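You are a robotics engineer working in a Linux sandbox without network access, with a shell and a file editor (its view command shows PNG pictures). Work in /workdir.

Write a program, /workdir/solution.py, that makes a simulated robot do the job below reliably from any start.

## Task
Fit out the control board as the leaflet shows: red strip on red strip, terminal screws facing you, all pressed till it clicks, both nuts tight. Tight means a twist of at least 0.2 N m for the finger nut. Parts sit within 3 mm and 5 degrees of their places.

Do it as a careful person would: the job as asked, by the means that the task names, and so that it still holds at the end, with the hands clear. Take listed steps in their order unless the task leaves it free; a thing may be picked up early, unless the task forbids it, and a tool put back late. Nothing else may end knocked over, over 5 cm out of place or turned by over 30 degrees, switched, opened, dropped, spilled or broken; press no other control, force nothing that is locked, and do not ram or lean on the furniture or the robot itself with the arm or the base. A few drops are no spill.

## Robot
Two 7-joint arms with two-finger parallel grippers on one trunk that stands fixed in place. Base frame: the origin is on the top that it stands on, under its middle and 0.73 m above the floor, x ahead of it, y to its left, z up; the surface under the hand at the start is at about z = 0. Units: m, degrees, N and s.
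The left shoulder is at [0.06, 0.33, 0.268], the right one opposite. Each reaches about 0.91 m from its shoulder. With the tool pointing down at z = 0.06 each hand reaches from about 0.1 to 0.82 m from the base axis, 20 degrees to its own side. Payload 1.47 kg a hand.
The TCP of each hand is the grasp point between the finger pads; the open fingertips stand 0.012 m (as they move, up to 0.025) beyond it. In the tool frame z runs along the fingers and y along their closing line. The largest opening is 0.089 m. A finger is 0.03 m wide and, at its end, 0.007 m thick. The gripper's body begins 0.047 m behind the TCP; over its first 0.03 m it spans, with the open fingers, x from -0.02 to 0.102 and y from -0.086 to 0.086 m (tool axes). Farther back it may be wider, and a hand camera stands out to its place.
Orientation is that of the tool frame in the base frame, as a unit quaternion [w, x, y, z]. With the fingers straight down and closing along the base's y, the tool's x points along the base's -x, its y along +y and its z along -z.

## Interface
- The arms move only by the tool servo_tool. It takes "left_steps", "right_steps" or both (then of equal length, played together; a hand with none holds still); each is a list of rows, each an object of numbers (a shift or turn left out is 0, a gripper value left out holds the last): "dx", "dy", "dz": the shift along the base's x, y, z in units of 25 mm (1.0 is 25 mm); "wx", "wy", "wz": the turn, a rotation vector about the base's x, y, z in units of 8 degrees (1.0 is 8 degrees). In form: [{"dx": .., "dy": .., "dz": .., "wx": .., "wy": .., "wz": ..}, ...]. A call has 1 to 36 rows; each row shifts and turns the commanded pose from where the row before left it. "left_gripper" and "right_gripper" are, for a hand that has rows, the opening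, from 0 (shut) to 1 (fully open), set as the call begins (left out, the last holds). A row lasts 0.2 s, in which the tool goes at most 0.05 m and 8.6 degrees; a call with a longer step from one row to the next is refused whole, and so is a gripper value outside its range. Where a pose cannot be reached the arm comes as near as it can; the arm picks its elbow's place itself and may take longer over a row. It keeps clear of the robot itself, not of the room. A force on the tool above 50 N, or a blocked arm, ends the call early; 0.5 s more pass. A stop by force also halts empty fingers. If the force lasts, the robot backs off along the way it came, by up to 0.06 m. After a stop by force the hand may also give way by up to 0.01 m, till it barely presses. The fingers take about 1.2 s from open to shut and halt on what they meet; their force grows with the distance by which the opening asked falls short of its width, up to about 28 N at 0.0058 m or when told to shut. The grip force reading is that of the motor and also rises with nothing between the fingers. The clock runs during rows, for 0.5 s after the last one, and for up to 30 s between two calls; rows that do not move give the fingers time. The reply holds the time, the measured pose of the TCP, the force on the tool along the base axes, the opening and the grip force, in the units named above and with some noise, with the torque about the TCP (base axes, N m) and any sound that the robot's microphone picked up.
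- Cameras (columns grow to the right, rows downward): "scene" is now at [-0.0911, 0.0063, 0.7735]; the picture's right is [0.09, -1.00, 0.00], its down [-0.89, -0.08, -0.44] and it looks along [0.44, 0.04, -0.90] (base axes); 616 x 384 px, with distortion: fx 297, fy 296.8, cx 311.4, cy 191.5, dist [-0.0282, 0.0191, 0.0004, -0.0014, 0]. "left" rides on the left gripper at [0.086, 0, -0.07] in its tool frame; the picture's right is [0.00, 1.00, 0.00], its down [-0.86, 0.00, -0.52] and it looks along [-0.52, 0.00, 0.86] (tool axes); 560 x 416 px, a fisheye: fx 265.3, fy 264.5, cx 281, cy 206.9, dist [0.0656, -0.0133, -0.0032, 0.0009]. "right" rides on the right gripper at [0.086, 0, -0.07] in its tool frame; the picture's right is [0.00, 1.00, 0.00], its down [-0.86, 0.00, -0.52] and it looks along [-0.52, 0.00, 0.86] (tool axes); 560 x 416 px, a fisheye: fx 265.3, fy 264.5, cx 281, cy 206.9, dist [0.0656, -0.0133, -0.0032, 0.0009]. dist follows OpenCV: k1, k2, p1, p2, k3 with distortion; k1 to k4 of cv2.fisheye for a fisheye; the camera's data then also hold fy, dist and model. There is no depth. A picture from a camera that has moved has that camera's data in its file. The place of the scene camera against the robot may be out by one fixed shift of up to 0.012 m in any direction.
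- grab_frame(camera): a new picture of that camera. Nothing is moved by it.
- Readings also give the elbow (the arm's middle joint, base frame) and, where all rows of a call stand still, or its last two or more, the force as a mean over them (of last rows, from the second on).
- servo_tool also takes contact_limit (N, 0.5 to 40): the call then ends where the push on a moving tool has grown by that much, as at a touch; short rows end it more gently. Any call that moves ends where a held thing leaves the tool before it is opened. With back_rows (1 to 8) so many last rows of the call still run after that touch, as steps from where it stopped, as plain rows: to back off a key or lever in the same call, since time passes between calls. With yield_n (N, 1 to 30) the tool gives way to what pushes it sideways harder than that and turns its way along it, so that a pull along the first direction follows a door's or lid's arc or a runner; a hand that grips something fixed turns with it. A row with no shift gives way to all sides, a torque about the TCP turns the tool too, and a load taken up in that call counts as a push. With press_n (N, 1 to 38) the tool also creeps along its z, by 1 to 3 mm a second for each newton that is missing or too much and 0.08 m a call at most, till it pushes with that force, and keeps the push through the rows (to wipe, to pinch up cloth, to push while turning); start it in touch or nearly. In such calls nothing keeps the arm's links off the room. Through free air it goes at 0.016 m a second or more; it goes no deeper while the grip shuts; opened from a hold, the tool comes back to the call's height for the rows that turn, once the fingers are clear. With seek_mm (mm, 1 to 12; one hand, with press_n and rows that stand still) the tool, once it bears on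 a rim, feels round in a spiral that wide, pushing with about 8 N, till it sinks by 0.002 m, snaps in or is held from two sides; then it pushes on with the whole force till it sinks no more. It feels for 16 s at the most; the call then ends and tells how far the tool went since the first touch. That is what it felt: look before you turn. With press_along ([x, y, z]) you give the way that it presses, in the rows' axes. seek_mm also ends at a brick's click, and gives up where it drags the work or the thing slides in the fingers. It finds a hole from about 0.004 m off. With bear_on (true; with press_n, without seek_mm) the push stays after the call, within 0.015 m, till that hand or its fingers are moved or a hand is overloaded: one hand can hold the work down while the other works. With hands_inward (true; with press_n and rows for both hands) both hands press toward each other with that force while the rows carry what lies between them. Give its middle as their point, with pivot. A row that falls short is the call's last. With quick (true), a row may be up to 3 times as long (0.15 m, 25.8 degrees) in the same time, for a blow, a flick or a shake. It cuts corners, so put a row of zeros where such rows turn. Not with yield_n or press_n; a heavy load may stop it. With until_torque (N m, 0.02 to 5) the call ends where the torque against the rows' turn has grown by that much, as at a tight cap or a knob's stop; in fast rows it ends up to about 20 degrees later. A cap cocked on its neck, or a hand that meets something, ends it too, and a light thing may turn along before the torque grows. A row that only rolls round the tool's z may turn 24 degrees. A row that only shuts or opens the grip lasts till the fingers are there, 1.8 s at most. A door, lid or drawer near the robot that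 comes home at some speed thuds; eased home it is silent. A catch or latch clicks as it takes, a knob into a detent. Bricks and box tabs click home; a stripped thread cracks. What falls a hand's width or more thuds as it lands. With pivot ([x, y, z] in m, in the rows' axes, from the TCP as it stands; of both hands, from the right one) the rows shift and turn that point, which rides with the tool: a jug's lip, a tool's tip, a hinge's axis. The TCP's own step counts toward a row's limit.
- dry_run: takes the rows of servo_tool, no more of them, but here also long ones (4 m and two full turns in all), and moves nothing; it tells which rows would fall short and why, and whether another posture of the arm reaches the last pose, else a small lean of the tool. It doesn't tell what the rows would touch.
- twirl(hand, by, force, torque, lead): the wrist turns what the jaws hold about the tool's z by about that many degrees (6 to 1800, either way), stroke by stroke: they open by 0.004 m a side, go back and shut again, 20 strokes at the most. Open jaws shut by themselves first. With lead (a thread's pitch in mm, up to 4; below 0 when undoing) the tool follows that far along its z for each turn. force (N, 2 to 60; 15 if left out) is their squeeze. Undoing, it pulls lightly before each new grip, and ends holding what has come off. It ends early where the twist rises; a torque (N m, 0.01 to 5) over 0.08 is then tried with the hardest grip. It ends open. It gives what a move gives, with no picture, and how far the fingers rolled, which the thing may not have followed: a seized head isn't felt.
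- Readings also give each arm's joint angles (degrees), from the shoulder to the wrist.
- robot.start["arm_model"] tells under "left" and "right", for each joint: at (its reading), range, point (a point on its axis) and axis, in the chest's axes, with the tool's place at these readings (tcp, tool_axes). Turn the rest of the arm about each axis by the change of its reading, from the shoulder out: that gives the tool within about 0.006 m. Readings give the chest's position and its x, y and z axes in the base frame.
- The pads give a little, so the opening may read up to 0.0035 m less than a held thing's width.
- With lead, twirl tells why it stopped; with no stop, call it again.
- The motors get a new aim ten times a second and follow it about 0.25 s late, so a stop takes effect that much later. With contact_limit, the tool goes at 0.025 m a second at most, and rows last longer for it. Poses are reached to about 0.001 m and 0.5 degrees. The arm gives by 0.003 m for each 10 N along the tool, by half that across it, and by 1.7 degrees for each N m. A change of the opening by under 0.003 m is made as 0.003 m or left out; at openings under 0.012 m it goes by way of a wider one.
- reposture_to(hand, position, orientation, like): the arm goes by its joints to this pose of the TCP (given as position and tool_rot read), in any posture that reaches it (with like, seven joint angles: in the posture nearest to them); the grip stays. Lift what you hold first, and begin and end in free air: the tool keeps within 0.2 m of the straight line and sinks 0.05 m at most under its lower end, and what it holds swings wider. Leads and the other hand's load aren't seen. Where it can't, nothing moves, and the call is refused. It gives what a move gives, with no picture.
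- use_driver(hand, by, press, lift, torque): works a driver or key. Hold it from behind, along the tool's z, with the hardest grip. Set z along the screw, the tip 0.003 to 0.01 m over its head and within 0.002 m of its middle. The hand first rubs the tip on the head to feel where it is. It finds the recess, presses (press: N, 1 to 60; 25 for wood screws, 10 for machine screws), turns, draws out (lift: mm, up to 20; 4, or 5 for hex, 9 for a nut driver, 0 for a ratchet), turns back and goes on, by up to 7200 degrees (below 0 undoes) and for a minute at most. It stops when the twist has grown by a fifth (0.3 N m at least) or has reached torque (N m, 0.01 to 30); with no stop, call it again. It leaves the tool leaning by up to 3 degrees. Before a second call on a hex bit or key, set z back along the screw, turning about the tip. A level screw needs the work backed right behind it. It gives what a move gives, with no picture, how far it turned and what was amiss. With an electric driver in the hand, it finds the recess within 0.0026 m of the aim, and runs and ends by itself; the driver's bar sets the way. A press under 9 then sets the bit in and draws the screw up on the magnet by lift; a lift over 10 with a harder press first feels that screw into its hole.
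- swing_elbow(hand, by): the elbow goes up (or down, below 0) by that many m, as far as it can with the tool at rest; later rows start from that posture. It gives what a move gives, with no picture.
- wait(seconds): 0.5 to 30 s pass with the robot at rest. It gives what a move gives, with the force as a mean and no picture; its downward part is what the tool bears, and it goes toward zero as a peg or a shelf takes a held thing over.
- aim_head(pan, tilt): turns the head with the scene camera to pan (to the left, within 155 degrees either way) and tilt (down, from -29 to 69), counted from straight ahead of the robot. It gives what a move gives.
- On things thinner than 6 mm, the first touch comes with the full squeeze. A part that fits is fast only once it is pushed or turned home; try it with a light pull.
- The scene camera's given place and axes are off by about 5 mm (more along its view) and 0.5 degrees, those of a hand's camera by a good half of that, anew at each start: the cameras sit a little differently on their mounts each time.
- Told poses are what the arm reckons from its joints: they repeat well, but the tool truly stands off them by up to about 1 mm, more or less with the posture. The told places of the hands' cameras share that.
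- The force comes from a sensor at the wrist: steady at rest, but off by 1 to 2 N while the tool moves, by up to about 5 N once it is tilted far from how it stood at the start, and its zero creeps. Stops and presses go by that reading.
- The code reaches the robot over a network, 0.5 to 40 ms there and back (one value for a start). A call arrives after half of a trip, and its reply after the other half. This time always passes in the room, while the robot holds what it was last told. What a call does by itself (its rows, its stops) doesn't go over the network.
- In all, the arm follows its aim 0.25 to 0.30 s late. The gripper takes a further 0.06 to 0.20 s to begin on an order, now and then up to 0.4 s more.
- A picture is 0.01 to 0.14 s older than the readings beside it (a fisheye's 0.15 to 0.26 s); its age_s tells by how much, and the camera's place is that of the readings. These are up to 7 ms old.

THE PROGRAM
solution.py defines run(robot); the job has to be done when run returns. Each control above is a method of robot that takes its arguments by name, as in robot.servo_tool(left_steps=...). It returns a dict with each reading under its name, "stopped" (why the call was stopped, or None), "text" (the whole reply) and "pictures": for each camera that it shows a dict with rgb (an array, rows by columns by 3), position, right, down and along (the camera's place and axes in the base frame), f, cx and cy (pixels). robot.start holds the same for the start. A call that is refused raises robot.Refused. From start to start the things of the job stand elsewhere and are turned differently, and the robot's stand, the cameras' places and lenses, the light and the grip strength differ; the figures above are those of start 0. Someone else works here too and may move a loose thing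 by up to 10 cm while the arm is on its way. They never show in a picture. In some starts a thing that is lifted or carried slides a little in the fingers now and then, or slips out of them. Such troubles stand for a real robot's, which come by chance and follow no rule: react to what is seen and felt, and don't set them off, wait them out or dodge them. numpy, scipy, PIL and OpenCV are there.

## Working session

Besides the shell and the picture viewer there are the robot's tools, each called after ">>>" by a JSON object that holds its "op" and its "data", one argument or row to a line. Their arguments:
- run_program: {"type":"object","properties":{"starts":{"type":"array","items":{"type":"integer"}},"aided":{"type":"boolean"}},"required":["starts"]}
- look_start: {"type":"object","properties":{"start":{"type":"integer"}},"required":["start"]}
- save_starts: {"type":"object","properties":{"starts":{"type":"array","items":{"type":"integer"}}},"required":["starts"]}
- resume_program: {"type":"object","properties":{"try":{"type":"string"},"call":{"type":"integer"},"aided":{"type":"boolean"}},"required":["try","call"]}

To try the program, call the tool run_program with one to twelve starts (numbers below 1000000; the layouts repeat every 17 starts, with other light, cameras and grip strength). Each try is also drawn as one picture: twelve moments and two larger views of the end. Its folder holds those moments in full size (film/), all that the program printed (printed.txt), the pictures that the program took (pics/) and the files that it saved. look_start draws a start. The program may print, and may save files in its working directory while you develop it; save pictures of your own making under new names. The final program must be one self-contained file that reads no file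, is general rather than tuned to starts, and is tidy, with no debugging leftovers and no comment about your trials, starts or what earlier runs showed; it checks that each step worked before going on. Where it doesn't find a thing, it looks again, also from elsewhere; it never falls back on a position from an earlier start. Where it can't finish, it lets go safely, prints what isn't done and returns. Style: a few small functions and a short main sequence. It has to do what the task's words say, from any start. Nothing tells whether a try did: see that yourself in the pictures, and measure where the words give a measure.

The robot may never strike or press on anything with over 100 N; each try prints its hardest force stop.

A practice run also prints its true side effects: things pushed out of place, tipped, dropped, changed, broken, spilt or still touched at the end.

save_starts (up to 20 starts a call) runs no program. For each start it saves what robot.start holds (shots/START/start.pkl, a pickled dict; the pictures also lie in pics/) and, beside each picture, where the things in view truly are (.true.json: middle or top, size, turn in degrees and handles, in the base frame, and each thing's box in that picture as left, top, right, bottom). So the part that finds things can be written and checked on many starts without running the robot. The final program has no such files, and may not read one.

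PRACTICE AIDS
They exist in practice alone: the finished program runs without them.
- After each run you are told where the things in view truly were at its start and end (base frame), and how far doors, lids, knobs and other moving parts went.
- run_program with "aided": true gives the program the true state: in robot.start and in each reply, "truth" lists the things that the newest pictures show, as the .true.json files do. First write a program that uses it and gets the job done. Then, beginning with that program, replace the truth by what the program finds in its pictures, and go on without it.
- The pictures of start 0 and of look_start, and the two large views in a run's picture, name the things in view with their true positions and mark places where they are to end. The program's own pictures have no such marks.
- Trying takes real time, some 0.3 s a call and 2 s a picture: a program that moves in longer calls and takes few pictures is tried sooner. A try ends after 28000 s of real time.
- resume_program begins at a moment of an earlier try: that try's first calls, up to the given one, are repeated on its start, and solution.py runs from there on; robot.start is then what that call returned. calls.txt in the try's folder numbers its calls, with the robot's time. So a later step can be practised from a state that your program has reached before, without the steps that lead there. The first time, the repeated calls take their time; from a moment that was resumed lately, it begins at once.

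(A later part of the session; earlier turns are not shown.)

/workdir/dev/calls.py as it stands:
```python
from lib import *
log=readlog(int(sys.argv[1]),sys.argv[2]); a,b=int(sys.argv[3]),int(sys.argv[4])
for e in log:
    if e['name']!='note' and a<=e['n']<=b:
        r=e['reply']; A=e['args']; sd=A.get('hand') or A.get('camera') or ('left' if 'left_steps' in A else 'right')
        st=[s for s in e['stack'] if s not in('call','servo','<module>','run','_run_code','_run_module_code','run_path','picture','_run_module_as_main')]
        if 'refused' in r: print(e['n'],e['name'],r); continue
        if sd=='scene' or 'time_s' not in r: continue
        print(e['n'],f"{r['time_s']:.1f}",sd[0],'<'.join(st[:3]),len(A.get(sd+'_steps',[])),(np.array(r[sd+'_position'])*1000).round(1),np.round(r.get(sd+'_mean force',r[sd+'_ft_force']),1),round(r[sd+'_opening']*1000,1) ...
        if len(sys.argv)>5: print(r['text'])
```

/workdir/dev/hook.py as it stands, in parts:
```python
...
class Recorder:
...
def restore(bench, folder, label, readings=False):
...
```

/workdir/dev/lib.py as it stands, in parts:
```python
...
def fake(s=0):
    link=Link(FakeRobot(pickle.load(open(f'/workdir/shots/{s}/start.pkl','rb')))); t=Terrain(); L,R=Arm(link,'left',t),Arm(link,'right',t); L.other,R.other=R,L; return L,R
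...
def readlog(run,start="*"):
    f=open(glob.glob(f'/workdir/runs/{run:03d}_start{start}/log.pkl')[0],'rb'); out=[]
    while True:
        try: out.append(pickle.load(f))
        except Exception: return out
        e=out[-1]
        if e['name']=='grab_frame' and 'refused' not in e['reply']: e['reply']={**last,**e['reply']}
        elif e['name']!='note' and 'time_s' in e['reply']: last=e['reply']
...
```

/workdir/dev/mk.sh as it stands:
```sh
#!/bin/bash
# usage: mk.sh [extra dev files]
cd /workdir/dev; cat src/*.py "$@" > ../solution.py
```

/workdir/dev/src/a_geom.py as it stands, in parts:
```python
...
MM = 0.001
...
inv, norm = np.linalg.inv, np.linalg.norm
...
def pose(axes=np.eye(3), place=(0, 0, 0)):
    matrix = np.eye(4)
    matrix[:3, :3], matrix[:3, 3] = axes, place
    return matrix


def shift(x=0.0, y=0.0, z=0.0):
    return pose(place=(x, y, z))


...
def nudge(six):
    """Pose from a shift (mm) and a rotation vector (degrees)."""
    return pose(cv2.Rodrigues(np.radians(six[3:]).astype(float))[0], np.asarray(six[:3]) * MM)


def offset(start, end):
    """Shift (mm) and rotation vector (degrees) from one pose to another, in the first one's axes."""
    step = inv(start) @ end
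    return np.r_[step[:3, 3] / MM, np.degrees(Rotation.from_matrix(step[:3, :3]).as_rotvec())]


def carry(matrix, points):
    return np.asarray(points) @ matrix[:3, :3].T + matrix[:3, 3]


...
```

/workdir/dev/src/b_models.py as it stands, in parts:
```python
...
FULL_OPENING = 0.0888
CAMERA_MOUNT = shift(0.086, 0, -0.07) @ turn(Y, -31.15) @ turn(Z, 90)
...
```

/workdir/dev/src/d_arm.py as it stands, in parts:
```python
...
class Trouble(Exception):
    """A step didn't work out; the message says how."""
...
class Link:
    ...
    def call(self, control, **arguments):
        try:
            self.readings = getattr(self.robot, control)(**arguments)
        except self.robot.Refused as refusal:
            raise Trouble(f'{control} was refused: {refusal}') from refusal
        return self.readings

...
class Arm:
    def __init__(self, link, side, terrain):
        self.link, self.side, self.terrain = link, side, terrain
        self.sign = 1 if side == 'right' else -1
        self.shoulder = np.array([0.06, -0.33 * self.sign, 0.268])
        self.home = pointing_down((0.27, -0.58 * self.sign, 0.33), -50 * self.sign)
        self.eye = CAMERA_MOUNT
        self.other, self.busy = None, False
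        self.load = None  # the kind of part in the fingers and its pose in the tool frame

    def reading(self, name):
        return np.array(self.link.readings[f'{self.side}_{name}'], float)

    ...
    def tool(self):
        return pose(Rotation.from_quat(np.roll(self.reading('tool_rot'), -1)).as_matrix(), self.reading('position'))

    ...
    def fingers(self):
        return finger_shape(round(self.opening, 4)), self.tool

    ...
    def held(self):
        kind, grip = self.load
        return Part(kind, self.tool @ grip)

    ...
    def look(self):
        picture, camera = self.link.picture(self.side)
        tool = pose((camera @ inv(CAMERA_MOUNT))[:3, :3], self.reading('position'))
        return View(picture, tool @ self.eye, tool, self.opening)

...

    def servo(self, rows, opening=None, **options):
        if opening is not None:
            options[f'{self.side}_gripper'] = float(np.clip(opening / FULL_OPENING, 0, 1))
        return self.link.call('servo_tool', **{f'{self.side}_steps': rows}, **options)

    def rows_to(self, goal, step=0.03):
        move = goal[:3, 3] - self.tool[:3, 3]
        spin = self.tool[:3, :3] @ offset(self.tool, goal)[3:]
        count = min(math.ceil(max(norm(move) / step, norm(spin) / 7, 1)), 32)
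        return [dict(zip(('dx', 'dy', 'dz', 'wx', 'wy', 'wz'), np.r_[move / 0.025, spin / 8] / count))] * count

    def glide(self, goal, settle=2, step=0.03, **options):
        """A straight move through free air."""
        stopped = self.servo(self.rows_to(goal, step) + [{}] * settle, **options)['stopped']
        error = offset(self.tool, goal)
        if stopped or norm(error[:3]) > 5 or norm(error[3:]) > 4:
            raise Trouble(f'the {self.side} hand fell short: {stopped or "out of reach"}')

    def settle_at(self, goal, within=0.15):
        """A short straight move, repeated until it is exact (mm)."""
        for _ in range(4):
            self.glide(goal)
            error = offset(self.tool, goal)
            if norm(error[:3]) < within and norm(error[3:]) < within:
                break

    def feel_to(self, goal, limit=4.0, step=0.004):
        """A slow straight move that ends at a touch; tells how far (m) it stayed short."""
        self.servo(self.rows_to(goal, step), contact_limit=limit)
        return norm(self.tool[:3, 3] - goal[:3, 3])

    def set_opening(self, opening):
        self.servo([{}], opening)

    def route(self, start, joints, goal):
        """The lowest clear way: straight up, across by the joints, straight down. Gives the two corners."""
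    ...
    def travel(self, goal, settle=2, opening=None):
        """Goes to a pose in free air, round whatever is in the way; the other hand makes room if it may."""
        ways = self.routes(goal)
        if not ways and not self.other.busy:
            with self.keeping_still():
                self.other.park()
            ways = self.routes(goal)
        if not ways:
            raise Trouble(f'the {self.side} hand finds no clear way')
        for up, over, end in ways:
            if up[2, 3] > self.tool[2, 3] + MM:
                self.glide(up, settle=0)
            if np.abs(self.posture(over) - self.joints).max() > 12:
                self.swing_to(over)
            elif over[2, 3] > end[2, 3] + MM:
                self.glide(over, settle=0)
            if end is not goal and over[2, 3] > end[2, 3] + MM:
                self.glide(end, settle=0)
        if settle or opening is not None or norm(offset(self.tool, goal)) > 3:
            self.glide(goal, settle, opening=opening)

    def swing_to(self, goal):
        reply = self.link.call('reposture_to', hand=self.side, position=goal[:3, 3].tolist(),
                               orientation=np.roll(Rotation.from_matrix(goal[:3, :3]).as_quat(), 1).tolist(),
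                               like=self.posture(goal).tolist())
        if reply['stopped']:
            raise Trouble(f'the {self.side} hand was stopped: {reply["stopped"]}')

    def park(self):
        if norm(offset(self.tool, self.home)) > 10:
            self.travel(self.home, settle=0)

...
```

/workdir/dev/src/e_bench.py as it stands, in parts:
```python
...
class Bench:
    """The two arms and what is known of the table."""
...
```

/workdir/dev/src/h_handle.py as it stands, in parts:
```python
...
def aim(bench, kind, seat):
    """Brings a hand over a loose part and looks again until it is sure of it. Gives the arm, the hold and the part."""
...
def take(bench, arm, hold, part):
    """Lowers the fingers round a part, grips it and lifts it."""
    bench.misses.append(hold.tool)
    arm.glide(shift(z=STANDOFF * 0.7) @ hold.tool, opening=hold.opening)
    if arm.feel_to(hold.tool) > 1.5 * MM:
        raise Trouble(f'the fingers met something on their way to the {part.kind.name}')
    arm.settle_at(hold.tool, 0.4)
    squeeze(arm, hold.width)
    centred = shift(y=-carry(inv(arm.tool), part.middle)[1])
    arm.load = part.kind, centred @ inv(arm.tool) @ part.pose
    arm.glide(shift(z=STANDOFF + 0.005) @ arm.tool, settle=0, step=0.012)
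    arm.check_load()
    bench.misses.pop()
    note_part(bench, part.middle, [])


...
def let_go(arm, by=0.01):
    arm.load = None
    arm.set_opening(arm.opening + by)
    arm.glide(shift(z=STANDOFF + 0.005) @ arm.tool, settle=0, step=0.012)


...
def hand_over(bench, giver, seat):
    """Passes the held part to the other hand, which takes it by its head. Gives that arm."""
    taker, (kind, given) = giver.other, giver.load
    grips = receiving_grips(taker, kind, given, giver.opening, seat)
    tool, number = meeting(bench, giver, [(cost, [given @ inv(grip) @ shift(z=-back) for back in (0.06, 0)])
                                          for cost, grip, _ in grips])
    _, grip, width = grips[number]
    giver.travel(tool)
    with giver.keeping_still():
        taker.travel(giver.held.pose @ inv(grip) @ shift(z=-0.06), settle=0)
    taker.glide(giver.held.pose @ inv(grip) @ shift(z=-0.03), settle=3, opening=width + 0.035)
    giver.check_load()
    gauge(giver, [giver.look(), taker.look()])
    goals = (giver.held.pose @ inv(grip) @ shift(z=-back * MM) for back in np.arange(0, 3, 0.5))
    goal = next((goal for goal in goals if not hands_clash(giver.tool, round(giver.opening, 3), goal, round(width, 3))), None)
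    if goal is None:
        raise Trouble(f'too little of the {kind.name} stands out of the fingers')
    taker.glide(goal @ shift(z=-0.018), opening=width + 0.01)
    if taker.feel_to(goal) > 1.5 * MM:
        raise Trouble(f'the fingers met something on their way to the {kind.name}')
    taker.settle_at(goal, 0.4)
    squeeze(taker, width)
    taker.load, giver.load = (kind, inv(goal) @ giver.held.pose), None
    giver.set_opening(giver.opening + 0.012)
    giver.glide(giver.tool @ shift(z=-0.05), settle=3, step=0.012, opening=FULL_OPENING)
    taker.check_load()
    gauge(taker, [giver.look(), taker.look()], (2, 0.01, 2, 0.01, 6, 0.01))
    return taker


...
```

```bash
cd /workdir/dev; cat > t_n.py <<'E'
from lib import *
log=[e for e in readlog(10,0) if e['name']!='note']
prev=None; cmd=None
for e0,e in zip(log,log[1:]):
    if e['name']=='servo_tool' and 'right_steps' in e['args'] and 111<e['n']<150 or 191<e['n']<200:
        rows=e['args']['right_steps']; d=np.sum([[r.get(k,0) for k in('dx','dy','dz','wx','wy','wz')] for r in rows],0)*[25,25,25,8,8,8]
        T=lambda r:pose(Rotation.from_quat(np.roll(r['right_tool_rot'],-1)).as_matrix(),r['right_position'])
        a,b=T(e0['reply']),T(e['reply']); m=np.r_[(b[:3,3]-a[:3,3])*1000,a[:3,:3]@offset(a,b)[3:]]
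        print(e['n'],len(rows),'L' if 'contact_limit' in e['args'] else ' ','S' if e['reply']['stopped'] else ' ',d.round(1),(m-d).round(1),(np.array(e['reply']['right_joint angles'])-e0['reply']['right_joint angles']).round(1))
E
python t_n.py; python - <<'E'
import cv2,numpy as np
cv2.imwrite('/workdir/v/a.png',np.vstack([cv2.resize(cv2.imread(f'/workdir/runs/010_start0/g_{n}.jpg'),(1200,300)) if n!='0111' else np.hstack([cv2.imread(f'/workdir/runs/010_start0/g_{n}.jpg')]*2) for n in ('0095','0106','0111')]))
E
```

```text
112 3     [  1.3  -1.  -21.2   0.1  -0.1   0. ] [-0.4 -0.5 -0.1 -0.1  0.1 -0. ] [-0.2  2.   0.   0.8 -0.1 -2.8 -0.1]
113 3     [ 0.4  0.5  0.1  0.1 -0.1  0. ] [-0.1  0.6  0.2 -0.1  0.1 -0. ] [ 0.1  0.1  0.  -0.3  0.   0.2  0. ]
114 3     [ 0.1 -0.6 -0.2  0.1 -0.1  0. ] [ 0.7 -0.5 -0.1 -0.1  0.1 -0. ] [-0.1  0.   0.   0.1  0.  -0.1 -0.1]
115 3     [-0.7  0.5  0.1  0.1 -0.1  0. ] [-0.3  0.6 -0.1 -0.1  0.1 -0. ] [0.1 0.  0.  0.  0.  0.  0.1]
116 9 L S [ 0.3 -0.6 -9.   0.1 -0.1  0. ] [-0.6  0.4  6.   0.5 -0.2 -0.2] [ 0.1 -0.1  0.   0.9 -0.1 -1.5  0.2]
117 3     [0 0 0 0 0 0] [ 0.3 -0.1  0.4  0.  -0.1 -0. ] [ 0.   0.   0.   0.  -0.1  0.1  0. ]
118 1     [ 0.3 -0.3  2.7 -0.5  0.4  0.2] [ 0.3  0.   1.  -0.1  0.1 -0.2] [-0.2  0.   0.1 -0.9  0.2  1.5 -0.2]
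119 3     [-1.3 -0.  -1.   0.1 -0.1  0.2] [ 0.2 -0.3 -0.8 -0.1  0.2 -0.2] [ 0.1  0.   0.   0.2  0.  -0.2  0.1]
120 3     [-0.2  0.3  0.8  0.1 -0.2  0.2] [-1.  -0.6  0.4 -0.1 -0.4  0.4] [ 0.3 -0.3 -0.1  0.5 -0.6 -0.4  0.1]
121 3     [ 1.   0.6 -0.4  0.1  0.4 -0.4] [-0.   0.6  0.1 -0.1  0.2 -0.2] [-0.3  0.4  0.1 -0.7  0.6  0.6 -0.1]
122 3     [ 0.  -0.6 -0.1  0.1 -0.2  0.2] [ 0.3 -0.6 -0.8 -0.1  0.1 -0.2] [-0.1 -0.1  0.   0.2 -0.1 -0.2  0. ]
123 9 L S [-0.3  0.6 -8.3  0.1 -0.1  0.2] [ 0.1  0.7  5.5 -0.1  0.2 -0.2] [ 0.1  0.5  0.  -0.1  0.1 -0.3  0. ]
124 3     [0 0 0 0 0 0] [ 0.2 -0.1  0.5  0.  -0.1  0. ] [ 0.  -0.1  0.  -0.1 -0.1  0.1  0. ]
125 1     [-0.3 -0.6  3.1  0.1 -0.1  0.2] [ 0.2 -0.7  0.2 -0.1 -0.4  0.5] [ 0.2 -0.6 -0.1  0.6 -0.5 -0.2  0. ]
126 3     [-0.7  0.7 -0.2  0.1  0.4 -0.5] [-0.2  0.4 -0.1  0.5  0.1 -0.2] [-0.4  0.   0.3  0.   0.8 -0.2 -0.2]
127 3     [ 0.2 -0.4  0.1 -0.5 -0.1  0.2] [ 0.2 -0.5 -0.2 -0.3  0.1 -0.2] [ 0.3  0.2 -0.3 -0.5 -0.4  0.9  0.4]
128 3     [-0.2  0.5  0.2  0.3 -0.1  0.2] [-0.1  0.6 -0.2 -0.3  0.1 -0.2] [ 0.   0.1  0.1 -0.2  0.   0.1  0. ]
129 3     [ 0.1 -0.6  0.2  0.3 -0.1  0.2] [0.3 0.2 1.  0.3 0.1 0.4] [-0.3 -0.4  0.2  0.5  0.2 -0.6 -0.7]
130 11 L S [ -0.3  -0.2 -10.1  -0.3  -0.1  -0.4] [0.3 0.1 6.6 0.3 0.1 0.4] [ 0.   0.3  0.   0.2  0.  -0.5  0. ]
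131 3     [0 0 0 0 0 0] [ 0.  0.  0. -0. -0.  0.] [0.  0.1 0.  0.  0.  0.  0. ]
132 1     [-0.3 -0.1  2.5 -0.3 -0.1 -0.4] [-0.4 -0.4  1.  -0.2 -0.5 -0.2] [ 0.6 -0.5 -0.5  0.  -0.7  0.5  1.3]
133 3     [-3.1  0.3 -1.   0.2  0.5  0.2] [ 0.2 -0.2 -0.5 -0.2  0.1 -0.2] [-0.1  0.1  0.3  0.   0.4  0.3 -0.2]
134 3     [-0.2  0.2  0.5  0.2 -0.1  0.2] [ 0.2 -0.3 -0.5  0.2  0.1 -0.2] [-0.2 -0.2  0.2  0.5  0.3 -0.7 -0.3]
135 3     [-0.2  0.3  0.5 -0.2 -0.1  0.2] [ 0.3  0.8  0.3  0.2  0.1 -0.2] [ 0.   0.   0.  -0.3  0.   0.2  0.1]
136 3     [-0.3 -0.8 -0.3 -0.2 -0.1  0.2] [-0.7 -0.2  0.4 -0.3  0.1  0.4] [ 0.2  0.1 -0.1 -0.1 -0.4  0.6 -0.2]
137 10 L S [ 0.7  0.2 -9.5  0.3 -0.1 -0.4] [ 0.2  0.3  7.1 -0.3  0.1  0.4] [-0.1  0.4  0.  -0.2  0.  -0.3  0. ]
138 3     [0 0 0 0 0 0] [-0.2  0.   0.   0.   0.   0. ] [0. 0. 0. 0. 0. 0. 0.]
139 1     [ 0.  -0.3  2.   0.3 -0.1 -0.4] [-0.  -0.7  0.1  0.3  0.1 -0.2] [-0.2 -0.7  0.1  0.7  0.4 -0.5  0.1]
140 3     [ 1.   0.7 -0.1 -0.3 -0.1  0.2] [-0.2  0.2  0.2  0.2 -0.4 -0.2] [ 0.4  0.1 -0.2  0.  -0.5 -0.3  0.4]
141 3     [ 0.2 -0.2 -0.2 -0.2  0.4  0.2] [-0.1  0.3  0.1 -0.3  0.1 -0.2] [-0.2  0.4  0.  -0.9  0.2  1.1 -0.2]
142 3     [ 0.1 -0.3 -0.1  0.3 -0.1  0.2] [ 0.1 -0.  -0.  -0.1  0.1  0.2] [-0.1 -0.1  0.2  0.4  0.1 -0.3 -0.4]
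143 3     [-0.1  0.   0.   0.1 -0.1 -0.2] [ 0.1 -0.  -0.1 -0.1  0.1  0.2] [-0.1  0.   0.   0.   0.  -0.1  0. ]
144 9 L S [-0.1  0.  -9.   0.1 -0.1 -0.2] [ 0.4  0.2  7.  -0.1  0.1  0.2] [ 0.   0.3  0.  -0.1  0.  -0.1  0. ]
145 3     [0 0 0 0 0 0] [ 0.  0.  0.  0. -0.  0.] [0. 0. 0. 0. 0. 0. 0.]
146 1     [-0.4 -0.2  2.1  0.1 -0.1 -0.2] [-0.9 -0.9  0.1 -0.1 -0.4 -0.3] [ 0.5 -0.7 -0.3  0.7 -0.4 -0.4  1. ]
147 3     [ 1.4  1.  -0.1  0.1  0.4  0.3] [ 0.3  0.4 -0.1  0.4  0.2  0.1] [-0.7  0.4  0.4 -0.5  0.6  0.1 -1.2]
148 3     [-0.3 -0.4  0.1 -0.4 -0.2 -0.1] [ 0.4 -0.1 -0.  -0.2  0.1  0.1] [ 0.2  0.1 -0.2 -0.4 -0.3  0.6  0.3]
149 3     [-0.4  0.1  0.   0.2 -0.1 -0.1] [ 0.4 -0.1 -0.  -0.2  0.1  0.1] [0.  0.  0.1 0.  0.  0.  0. ]
192 3     [-0.3  0.1  0.6  0.1 -0.2  0.3] [ 0.2 -0.3  0.7  0.5 -0.2  0.2] [ 0.  -0.5  0.   0.9 -0.2 -0.9 -0.3]
193 4     [ 0.  0. -1.  0.  0.  0.] [-0.1 -0.3 -0.1 -0.   0.   0. ] [ 0.   0.1  0.   0.   0.  -0.2  0. ]
194 4     [ 0.  0. -1.  0.  0.  0.] [ 0.1  0.2 -0.  -0.   0.   0. ] [ 0.   0.1  0.   0.   0.  -0.1  0. ]
195 4     [ 0.  0. -1.  0.  0.  0.] [ 0.2  0.2  0.6 -0.   0.   0. ] [ 0.   0.   0.   0.   0.  -0.1  0. ]
196 4     [ 0.  0. -1.  0.  0.  0.] [-0.1  0.   1.1  0.  -0.2 -0.1] [ 0.1  0.  -0.1  0.1 -0.1 -0.1  0.2]
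197 4     [ 0.  0. -1.  0.  0.  0.] [ 0.   0.   0.9  0.  -0.   0. ] [ 0.   0.   0.   0.   0.   0.  -0.1]
198 4     [ 0.  0. -1.  0.  0.  0.] [ 0.1  0.   1.  -0.   0.1  0.1] [ 0.   0.   0.  -0.1  0.   0.   0. ]
199 4     [ 0.  0. -1.  0.  0.  0.] [ 0.8  0.4 -2.5 -0.3  0.1 -0.2] [ 0.1  0.7 -0.1 -0.5 -0.1  0.1  0.2]
```

View /workdir/v/a.png

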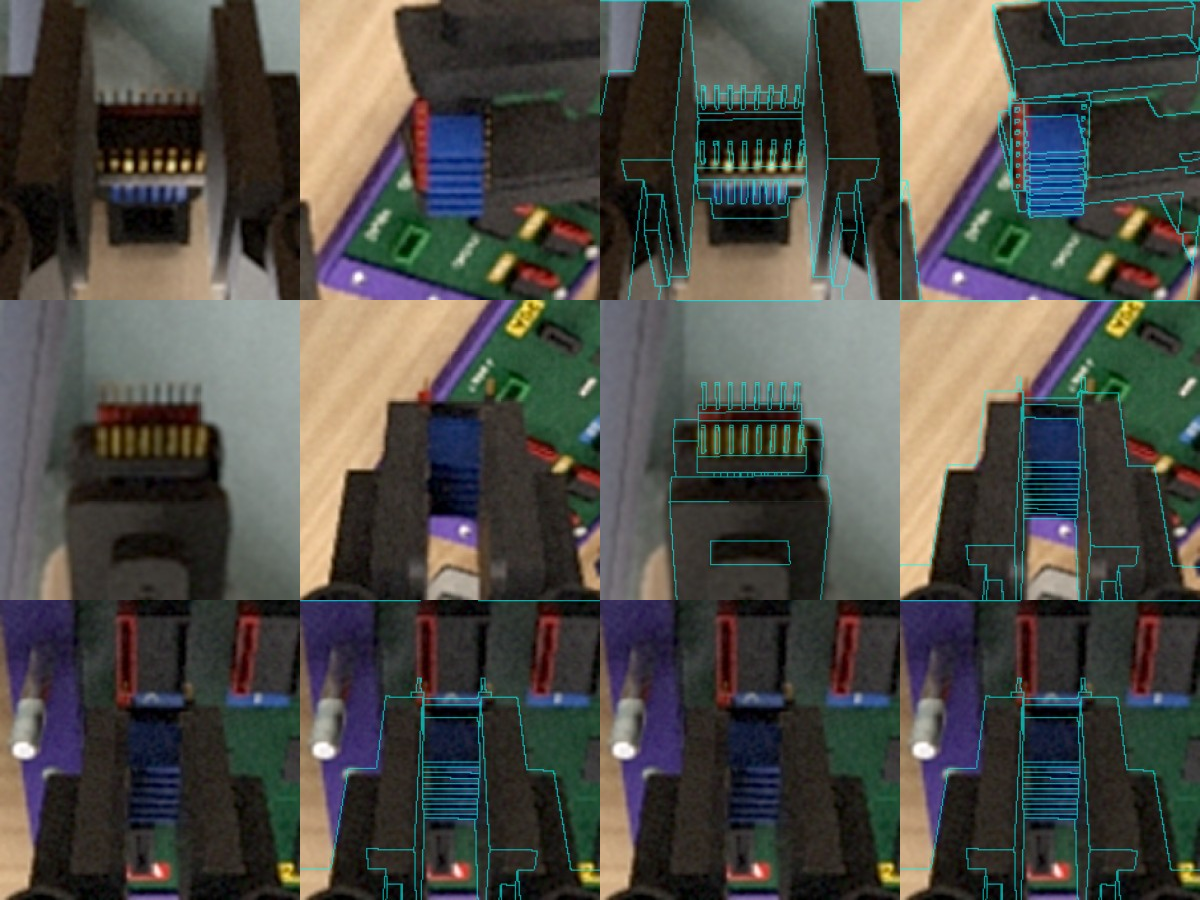

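```bash
cd /workdir/dev; cat > t_n.py <<'E'
from lib import *
log=[e for e in readlog(int(sys.argv[1]),0) if e['name']!='note']; sd=sys.argv[2]; a0,a1=int(sys.argv[3]),int(sys.argv[4])
T=lambda r:pose(Rotation.from_quat(np.roll(r[sd+'_tool_rot'],-1)).as_matrix(),r[sd+'_position'])
C=T(log[0]['reply']); arm=fake()[sd=='right']
for e0,e in zip(log,log[1:]):
    A=e['args']; b=T(e['reply']) if 'time_s' in e['reply'] else None
    if e['name']=='reposture_to' and A['hand']==sd: C=pose(Rotation.from_quat(np.roll(A['orientation'],-1)).as_matrix(),A['position']); d=np.zeros(6)
    elif e['name']=='servo_tool' and sd+'_steps' in A:
        rows=A[sd+'_steps']; d=np.sum([[r.get(k,0) for k in('dx','dy','dz','wx','wy','wz')] for r in rows],0)*[25,25,25,8,8,8]
        C=pose(Rotation.from_rotvec(np.radians(d[3:])).as_matrix()@C[:3,:3],C[:3,3]+d[:3]/1000)
    else: continue
    if a0<=e['n']<=a1: print(e['n'],e['name'][0],'S' if e['reply']['stopped'] else ' ',d[:3].round(1),np.r_[(b[:3,3]-C[:3,3])*1000,C[:3,:3]@offset(C,b)[3:]].round(1))
    if e['reply']['stopped']: C=b
E
python t_n.py 10 right 90 137; python t_n.py 10 right 186 208;  python t_n.py 10 left 74 91
```

```text
92 r   [0. 0. 0.] [-0.3 -0.2  0.1 -0.   0.1  0.1]
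93 s   [  7.3   6.5 -28.5] [ 0.2  0.   0.1 -0.2  0.1  0.2]
96 s   [ 4.9  4.7 -8.1] [-0.7 -0.2 -0.7 -0.1  0.2 -0.1]
97 s   [  3.7   2.8 -16.8] [ 0.2  0.4  0.  -0.1 -0.1 -0. ]
98 s   [-0.9 -0.6 -0.7] [-0.  -0.2 -0.5 -0.1  0.2  0.2]
99 s   [0.2 0.6 0.5] [-0.3  0.4  0.1 -0.2 -0.2 -0.1]
100 s   [ 0.2 -0.6 -0.6] [-0.4  0.2 -0.4 -0.2  0.1  0.1]
101 s   [0.1 0.3 0.5] [-0.4  0.2 -0.6 -0.2  0.3  0.3]
102 s   [0 0 0] [-0.5  0.3 -0.4  0.1  0.1  0.2]
107 s   [-4.6 -4.3 29.3] [-0.3  0.5 -0.5  0.   0.2  0. ]
109 r   [0. 0. 0.] [-0.   0.1 -0.  -0.1 -0.1  0.1]
110 s   [ 0.  -0.1  0. ] [ 0.   0.3  0.1 -0.1 -0.2  0.3]
112 s   [  1.3  -1.  -21.2] [-0.4 -0.2 -0.1 -0.2 -0.1  0.3]
113 s   [0.4 0.5 0.1] [-0.5  0.4  0.1 -0.2  0.   0.2]
114 s   [ 0.1 -0.6 -0.2] [ 0.2 -0.1 -0.  -0.3  0.1  0.2]
115 s   [-0.7  0.5  0.1] [-0.1  0.6 -0.2 -0.3  0.2  0.1]
116 s S [ 0.3 -0.6 -9. ] [-0.7  1.   5.8  0.2 -0.  -0. ]
117 s   [0 0 0] [ 0.3 -0.1  0.4  0.  -0.1 -0. ]
118 s   [ 0.3 -0.3  2.7] [ 0.6 -0.1  1.4 -0.1 -0.  -0.2]
119 s   [-1.3 -0.  -1. ] [ 0.8 -0.4  0.5 -0.1  0.2 -0.3]
120 s   [-0.2  0.3  0.8] [-0.2 -0.9  0.9 -0.2 -0.2  0.1]
121 s   [ 1.   0.6 -0.4] [-0.2 -0.3  0.9 -0.2  0.  -0.1]
122 s   [ 0.  -0.6 -0.1] [ 0.1 -0.9  0.1 -0.3  0.1 -0.2]
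123 s S [-0.3  0.6 -8.3] [ 0.2 -0.2  5.6 -0.3  0.3 -0.4]
124 s   [0 0 0] [ 0.2 -0.1  0.5  0.  -0.1  0. ]
125 s   [-0.3 -0.6  3.1] [ 0.4 -0.8  0.7 -0.1 -0.5  0.5]
126 s   [-0.7  0.7 -0.2] [ 0.2 -0.3  0.5  0.5 -0.4  0.4]
127 s   [ 0.2 -0.4  0.1] [ 0.4 -0.8  0.3  0.2 -0.3  0.2]
128 s   [-0.2  0.5  0.2] [ 0.3 -0.2  0.  -0.1 -0.2  0.1]
129 s   [ 0.1 -0.6  0.2] [ 0.6  0.   1.   0.2 -0.1  0.5]
130 s S [ -0.3  -0.2 -10.1] [0.9 0.2 7.6 0.5 0.  0.9]
131 s   [0 0 0] [ 0.  0.  0. -0. -0.  0.]
132 s   [-0.3 -0.1  2.5] [-0.4 -0.4  1.  -0.2 -0.5 -0.2]
133 s   [-3.1  0.3 -1. ] [-0.2 -0.6  0.4 -0.3 -0.4 -0.3]
134 s   [-0.2  0.2  0.5] [-0.  -0.9 -0.1 -0.2 -0.3 -0.5]
135 s   [-0.2  0.3  0.5] [ 0.3 -0.2  0.1  0.  -0.2 -0.6]
136 s   [-0.3 -0.8 -0.3] [-0.4 -0.4  0.5 -0.3 -0.1 -0.2]
137 s S [ 0.7  0.2 -9.5] [-0.2 -0.1  7.6 -0.6 -0.   0.2]
186 s S [ 0.4  0.3 -9. ] [-1.   0.1  6.3  0.2  0.3 -0.3]
187 s   [0 0 0] [ 0.  0.  0.  0. -0.  0.]
188 s   [0.3 0.2 2.2] [ 0.6 -0.1 -0.2 -0.1 -0.4  0.5]
189 s   [-0.6  0.1 -0.8] [ 0.1  1.   0.3 -0.1 -0.2  0.3]
190 s   [ 0.5 -1.  -0.6] [ 0.3  0.8 -0.2 -0.2 -0.4  0.4]
191 s   [-0.2  0.2  0.5] [ 0.6  0.8 -0.9 -0.2 -0.2  0.2]
192 s   [-0.3  0.1  0.6] [ 0.8  0.5 -0.2  0.3 -0.4  0.4]
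193 s   [ 0.  0. -1.] [ 0.7  0.2 -0.3  0.3 -0.4  0.4]
194 s   [ 0.  0. -1.] [ 0.8  0.4 -0.3  0.3 -0.4  0.4]
195 s   [ 0.  0. -1.] [ 1.   0.6  0.3  0.3 -0.4  0.4]
196 s   [ 0.  0. -1.] [ 0.9  0.6  1.4  0.3 -0.7  0.2]
197 s   [ 0.  0. -1.] [ 0.9  0.6  2.3  0.3 -0.7  0.2]
198 s   [ 0.  0. -1.] [ 1.   0.6  3.3  0.3 -0.6  0.4]
199 s   [ 0.  0. -1.] [ 1.8  1.   0.8 -0.  -0.4  0.1]
200 s   [ 0.  0. -1.] [ 1.8  1.   1.3  0.1 -0.6  0.1]
201 s   [ 0.  0. -1.] [ 1.8  1.   2.3  0.1 -0.6  0.1]
202 s   [ 0.  0. -1.] [ 1.6  1.   3.1  0.1 -0.4  0.2]
203 s   [ 0.  0. -1.] [ 1.6  1.   4.1  0.1 -0.4  0.2]
204 s   [ 0.  0. -1.] [ 1.6  1.2  5.1  0.1 -0.4  0.2]
205 s   [ 0.  0. -1.] [ 1.6  1.4  6.   0.1 -0.4  0.2]
206 s   [ 0.  0. -1.] [ 1.6  1.4  7.  -0.  -0.4  0.1]
207 s   [0 0 0] [ 1.3  0.7  6.4 -0.2 -0.4  0.2]
208 s   [ 0.  0. 45.] [ 0.1  0.1 -0.8 -0.  -0.6  0.1]
74 r   [0. 0. 0.] [-0.7 -0.2 -0.1  0.   0.2 -0.2]
75 s   [0.7 0.2 0.1] [-0.3  0.2  0.1 -0.1  0.1 -0.1]
77 r   [0. 0. 0.] [ 0.4 -0.2  0.2  0.1  0.1 -0.1]
78 s   [-0.4  0.2 -0.2] [-0.5  0.   0.3  0.1  0.2 -0.2]
80 s   [  0.7  -0.3 -12.2] [ 0.2  0.7 -0.3 -0.2  0.3  0.1]
81 s   [ -0.7  -0.6 -27.4] [-0.   0.2  0.1 -0.1  0.3 -0.1]
82 s   [ 0.2  0.5 -0.5] [-0.1 -0.1 -0.4  0.1  0.3 -0.3]
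83 s   [0.  0.4 0.5] [-0.4  0.4 -0.4  0.2 -0.1  0.1]
84 s   [ 0.3 -0.5 -0.1] [-0.6 -0.3  0.2  0.3 -0.1 -0. ]
85 s   [ 0.1  0.8 -0.6] [-0.4  0.2 -0.3 -0.2 -0.  -0.2]
86 s   [0 0 0] [-0.4  0.2 -0.3 -0.1 -0.1 -0.2]
87 s   [ 0.  0. 45.] [-0.5  0.5 -0.5 -0.2 -0.  -0.2]
88 s   [ 0.  0. 15.] [-0.3 -0.  -0.1 -0.2 -0.1 -0.2]
89 r   [0. 0. 0.] [0.3 0.4 0.5 0.1 0.1 0. ]
90 r   [0. 0. 0.] [-0.3 -0.1  0.3  0.1 -0.1  0.1]
91 s   [ 0.3  0.1 -0.3] [ 0.1 -0.4  0.5  0.1 -0.2  0.1]
```

```bash
cd /workdir/dev; python - <<'E'
def sub(f,a,b,n=1):
    s=open(f).read(); assert a in s,(f,a); open(f,'w').write(s.replace(a,b,n))
f='src/d_arm.py'
s=open(f).read()
a=s.index('    def servo(self'); b=s.index('    def set_opening')
s=s[:a]+'''    def servo(self, rows, opening=None, **options):
        if opening is not None:
            options[f'{self.side}_gripper'] = float(np.clip(opening / FULL_OPENING, 0, 1))
        return self.link.call('servo_tool', **{f'{self.side}_steps': rows}, **options)

    def move(self, goal, step, settle=0, **options):
        """Plays a straight line from the commanded pose, which the tool follows only to within a millimetre."""
        move = goal[:3, 3] - self.aim[:3, 3]
        spin = self.aim[:3, :3] @ offset(self.aim, goal)[3:]
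        count = min(math.ceil(max(norm(move) / step, norm(spin) / 7, 1)), 32)
        row = dict(zip(('dx', 'dy', 'dz', 'wx', 'wy', 'wz'), np.r_[move / 0.025, spin / 8] / count))
        stopped = self.servo([row] * count + [{}] * settle, **options)['stopped']
        self.aim = goal if not stopped and is_near(self.tool, goal, 1.8) else self.tool
        return stopped

    def glide(self, goal, settle=2, step=0.03, **options):
        """A straight move through free air."""
        stopped = self.move(goal, step, settle, **options)
        if not stopped and not is_near(self.tool, goal, 1.8):
            stopped = self.move(goal, step, settle)
        if stopped or not is_near(self.tool, goal, 5):
            raise Trouble(f'the {self.side} hand fell short: {stopped or "out of reach"}')

    def feel_to(self, goal, limit=4.0, step=0.004):
        """A slow straight move that ends at a touch; tells how far (m) it stayed short."""
        self.move(goal, step, 1, contact_limit=limit)
        return norm(self.tool[:3, 3] - goal[:3, 3])

    def press(self, force, rows=5, **options):
        """Pushes along the fingers."""
        reply = self.servo([{}] * rows, press_n=force, **options)
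        self.aim = self.tool
        return reply

'''+s[b:]
s=s.replace('''        if reply['stopped']:
            raise Trouble(f'the {self.side} hand was stopped''','''        self.aim = self.tool if reply['stopped'] else goal
        if reply['stopped']:
            raise Trouble(f'the {self.side} hand was stopped''')
s=s.replace("        self.eye = CAMERA_MOUNT\n","        self.eye = CAMERA_MOUNT  # the camera's pose in the tool frame\n        self.aim = self.tool  # the pose last commanded\n")
s=s.replace("norm(offset(self.tool, goal)) > 3:","not is_near(self.tool, goal, 2):").replace("if norm(offset(self.tool, self.home)) > 10:","if not is_near(self.tool, self.home, 10):")
open(f,'w').write(s)
sub('src/a_geom.py','''def carry(matrix''','''def is_near(one, other, tolerance):
    """Whether two poses differ by less than so many millimetres and degrees."""
    return norm(offset(one, other).reshape(2, 3), axis=1).max() < tolerance


def carry(matrix''')
sub('src/h_handle.py',"    arm.settle_at(hold.tool, 0.4)\n","")
sub('src/h_handle.py',"    taker.settle_at(goal, 0.4)\n","")
sub('src/h_handle.py',"arm.feel_to(hold.tool) > 1.5 * MM","arm.feel_to(hold.tool) > 2 * MM")
sub('src/h_handle.py',"taker.feel_to(goal) > 1.5 * MM","taker.feel_to(goal) > 2 * MM")
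E
cat > x3.py <<'E'
def extra(r):
    return [l for l in r['text'].split('\n') if not l.startswith(('left', 'right', 'chest', 'head', 'time_s'))]
def run(robot):
    robot = Recorder(robot); bench = Bench(robot)
    restore(bench, '/workdir/runs/010_start0', 'drv')
    arm = bench.arms[1]; kind, grip = arm.load; grip = shift(-1.3 * MM) @ grip; arm.load = kind, grip
    seat = bench.board @ shift(.034, .07, .0123)
    for off in ((0, 0, 0), (1.5, 0, 0), (-1.5, 1.5, 0), (0, -2, 0), (2.5, 1, 3), (1, -1, -4)):
        goal = seat @ nudge(np.array([off[0], off[1], 0, 0, 0, off[2]], float)) @ inv(grip)
        arm.glide(shift(z=0.012) @ goal, step=0.005); arm.glide(shift(z=0.0075) @ goal, step=0.002)
        t = arm.link.readings['time_s']; before = offset(seat, arm.held.pose).round(1)
        r = arm.press(9, seek_mm=3.5)
        print(off, before, '->', offset(seat, arm.held.pose).round(1), arm.reading('ft_force'), round(r['time_s'] - t, 1), r['stopped'], extra(r), flush=True)
        arm.glide(shift(z=0.012) @ arm.tool, step=0.003)
    goal = seat @ inv(grip)
    arm.glide(shift(z=0.012) @ goal, step=0.005); arm.glide(shift(z=0.0075) @ goal, step=0.002)
    for f, o in ((9, dict(seek_mm=3.5)), (15, {}), (20, {}), (25, {}), (30, {}), (35, {})):
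        t = arm.link.readings['time_s']; r = arm.press(f, 8, **o)
        print(f, offset(seat, arm.held.pose).round(1), arm.reading('ft_force'), round(r['time_s'] - t, 1), r['stopped'], extra(r), [k for k in r if 'sound' in k], flush=True)
    let_go(arm); arm.look()
E
./mk.sh hook.py x3.py; sed -n '108,114p' /workdir/runs/010_start0/calls.txt | cut -c1-150
```

```text
108 175.2 s reposture_to
109 177.9 s reposture_to
110 179.3 s servo_tool
111 179.3 s grab_frame
112 181.6 s servo_tool
113 182.8 s servo_tool
114 183.9 s servo_tool
```

>>> {"op": "resume_program", "data": {
  "try": "010_start0",
  "call": 111
}}

```text
start 0: the program crashed; ended at 276 s after 23 calls; force stops 0; side effects: cb driver3 is still touched; picture: runs/011_start0/film.png
truly, at the start (base frame, m): bridge pillar middle [0.392, 0.396, 0.013], turned 100.0 degrees; bridge pillar middle [0.469, 0.136, 0.013], turned -34.0 degrees; fan bridge middle [0.341, 0.26, 0.007], turned -12.0 degrees; blue motor driver middle [0.179, 0.193, 0.007], turned 58.0 degrees; blue motor driver middle [0.443, -0.018, 0.007], turned -76.0 degrees; blue motor driver middle [0.117, -0.12, 0.007], turned 14.0 degrees; blue motor driver middle [0.28, -0.115, 0.007], turned 111.0 degrees; gold motor driver middle [0.282, -0.288, 0.007], turned 57.0 degrees; gold motor driver middle [0.146, -0.008, 0.007], turned -76.0 degrees; radio module middle [0.492, 0.085, 0.007], turned 147.0 degrees; ten amp fuse middle [0.196, -0.046, 0.002], turned -86.0 degrees; fifteen amp fuse middle [0.473, -0.211, 0.002], turned 52.0 degrees; twenty amp fuse middle [0.219, -0.092, 0.002], turned -130.0 degrees; terminal block middle [0.437, 0.068, 0.006], turned 151.0 degrees; terminal block middle [0.213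, -0.235, 0.006], turned 102.0 degrees; terminal block middle [0.191, 0.008, 0.006], turned 132.0 degrees
truly, at the end (base frame, m): bridge pillar middle [0.392, 0.396, 0.013], turned 100.0 degrees; bridge pillar middle [0.469, 0.136, 0.013], turned -34.0 degrees; fan bridge middle [0.341, 0.26, 0.007], turned -12.0 degrees; blue motor driver middle [0.179, 0.193, 0.007], turned 58.0 degrees; blue motor driver middle [0.443, -0.018, 0.007], turned -76.0 degrees; blue motor driver middle [0.117, -0.12, 0.007], turned 14.0 degrees; blue motor driver middle [0.365, 0.146, 0.04], turned -90.0 degrees; gold motor driver middle [0.282, -0.288, 0.007], turned 57.0 degrees; gold motor driver middle [0.146, -0.008, 0.007], turned -76.0 degrees; radio module middle [0.492, 0.085, 0.007], turned 147.0 degrees; ten amp fuse middle [0.196, -0.046, 0.002], turned -86.0 degrees; fifteen amp fuse middle [0.473, -0.211, 0.002], turned 52.0 degrees; twenty amp fuse middle [0.219, -0.092, 0.002], turned -130.0 degrees; terminal block middle [0.437, 0.068, 0.006], turned 151.0 degrees; terminal block middle [0.213, -0.235, 0.006], turned 102.0 degrees; terminal block middle [0.191, 0.008, 0.006], turned 132.0 degrees
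(0, 0, 0) [ 0.1 -0.2  7.4 -0.1  0.1 -0. ] -> [ 0.3  0.7  2.4  0.3  0.7 -0.5] [0.1 0.1 1.4] 2.1 stopped in row 5 (right hand): it sank and bears again, or is held from two sides; the commanded pose is now the measured one ['the right tool went since the first touch: [0.0001, 0.0003, -0.005]', 'stopped in row 5 (right hand): it sank and bears again, or is held from two sides; the commanded pose is now the measured one']
(1.5, 0, 0) [ 1.3  0.7  7.5 -0.2  0.1 -0. ] -> [-0.1  1.1  2.2  0.5 -0.   0.1] [4.5 0.3 4.6] 17.1 None ['the right tool went since the first touch: [-0.0019, -0.0003, -0.0047]']
(-1.5, 1.5, 0) [-1.8  1.8  7.6 -0.3 -0.  -0.2] -> [-0.7  1.   1.7 -0.4 -0.  -0.6] [ 5.2 -4.3  5.5] 17.2 None ['the right tool went since the first touch: [0.0009, -0.0003, -0.005]']
(0, -2, 0) [ 0.1 -1.8  7.3 -0.1 -0.  -0.3] -> [-1.8  0.8  2.1  0.6 -0.6 -0.5] [0.6 0.4 0.9] 14.7 stopped in row 5 (right hand): it sank and bears again, or is held from two sides; the commanded pose is now the measured one ['the right tool went since the first touch: [-0.0027, 0.002, -0.0051]', 'stopped in row 5 (right hand): it sank and bears again, or is held from two sides; the commanded pose is now the measured one']
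(2.5, 1, 3) [ 2.2  1.1  7.2 -0.1 -0.1  3.1] -> [-2.9  1.   2.  -1.1 -1.4 -1.1] [  7.5 -10.7  11.6] 17.1 None ['the right tool went since the first touch: [-0.0061, 0.0003, -0.0034]']
Traceback (most recent call last):
  File "solution.py", line 1581, in run
    arm.glide(shift(z=0.012) @ arm.tool, step=0.003)
    ~~~~~~~~~^^^^^^^^^^^^^^^^^^^^^^^^^^^^^^^^^^^^^^^
  File "solution.py", line 818, in glide
    raise Trouble(f'the {self.side} hand fell short: {stopped or "out of reach"}')
<run_path>.Trouble: the right hand fell short: out of reach
```

```bash
cd /workdir/dev; python calls.py 11 0 1 30; ls /workdir/runs/011_start0/film
```

```text
1 181.3 r move<glide 6 [374.1 138.9  62. ] [ 0.3 -0.   0.1] 10.0  
2 182.9 r move<glide 5 [374.3 139.1  57.8] [0.2 0.1 0.4] 10.0  
3 185.0 r press 5 [374.8 139.8  52.8] [-0.8 -0.6  5.4] 10.0 stopped in row 5 (right hand): it sank a 
4 186.8 r move<glide 6 [375.  140.2  64.6] [0.4 0.1 0. ] 10.0  
5 187.9 r move<glide 3 [375.7 139.9  61.8] [ 0.3  0.1 -0.1] 10.0  
6 189.5 r move<glide 5 [375.5 140.1  57.9] [ 0.3  0.4 -0.3] 10.0  
7 206.6 r press 5 [374.  140.   52.6] [-0.4 -0.1  7.7] 10.0  
8 208.6 r move<glide 7 [369.9 139.7  61. ] [0.3 0.1 0.1] 10.0  
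9 210.0 r move<glide 4 [374.1 140.   65.1] [ 0.3  0.5 -0.3] 10.0  
10 211.1 r move<glide 3 [372.6 140.8  62.6] [ 0.2  0.2 -0.1] 10.0  
11 212.7 r move<glide 5 [372.3 141.2  58. ] [ 0.3  0.  -0.2] 10.0  
12 229.9 r press 5 [373.4 140.5  52.1] [ 0.1 -0.4  7.7] 10.0  
13 231.8 r move<glide 7 [367.2 142.8  61.4] [-0.   0.2 -0. ] 10.0  
14 233.4 r move<glide 5 [373.7 140.6  64. ] [ 0.   0.3 -0.3] 10.0  
15 234.6 r move<glide 3 [374.3 137.5  62.4] [0.3 0.3 0.1] 10.0  
16 236.1 r move<glide 5 [374.2 137.5  57.7] [ 0.1  0.2 -0. ] 10.0  
17 250.8 r press 5 [371.9 139.6  52.5] [0.1 0.5 7.8] 10.0 stopped in row 5 (right hand): it sank a 
18 252.7 r move<glide 7 [371.8 139.5  64.4] [ 0.3  0.1 -0.1] 10.0  
19 254.1 r move<glide 4 [376.4 140.5  62. ] [ 0.2  0.2 -0. ] 10.0  
20 255.7 r move<glide 5 [376.2 140.4  57.6] [-0.1  0.2  0.1] 10.0  
21 272.8 r press 5 [370.3 141.   52.4] [ 0.3 -0.4  7.7] 10.0  
22 274.6 r move<glide 6 [367.4 141.3  56.8] [ 8.5 -4.7 -1.6] 10.0  
23 276.2 r move<glide 5 [363.  146.4  66.2] [0.2 0.2 0.1] 10.0  
00_0s.png
01_21s.png
02_40s.png
03_58s.png
04_77s.png
05_97s.png
06_111s.png
07_136s.png
08_152s.png
09_181s.png
10_230s.png
11_276s.png
```

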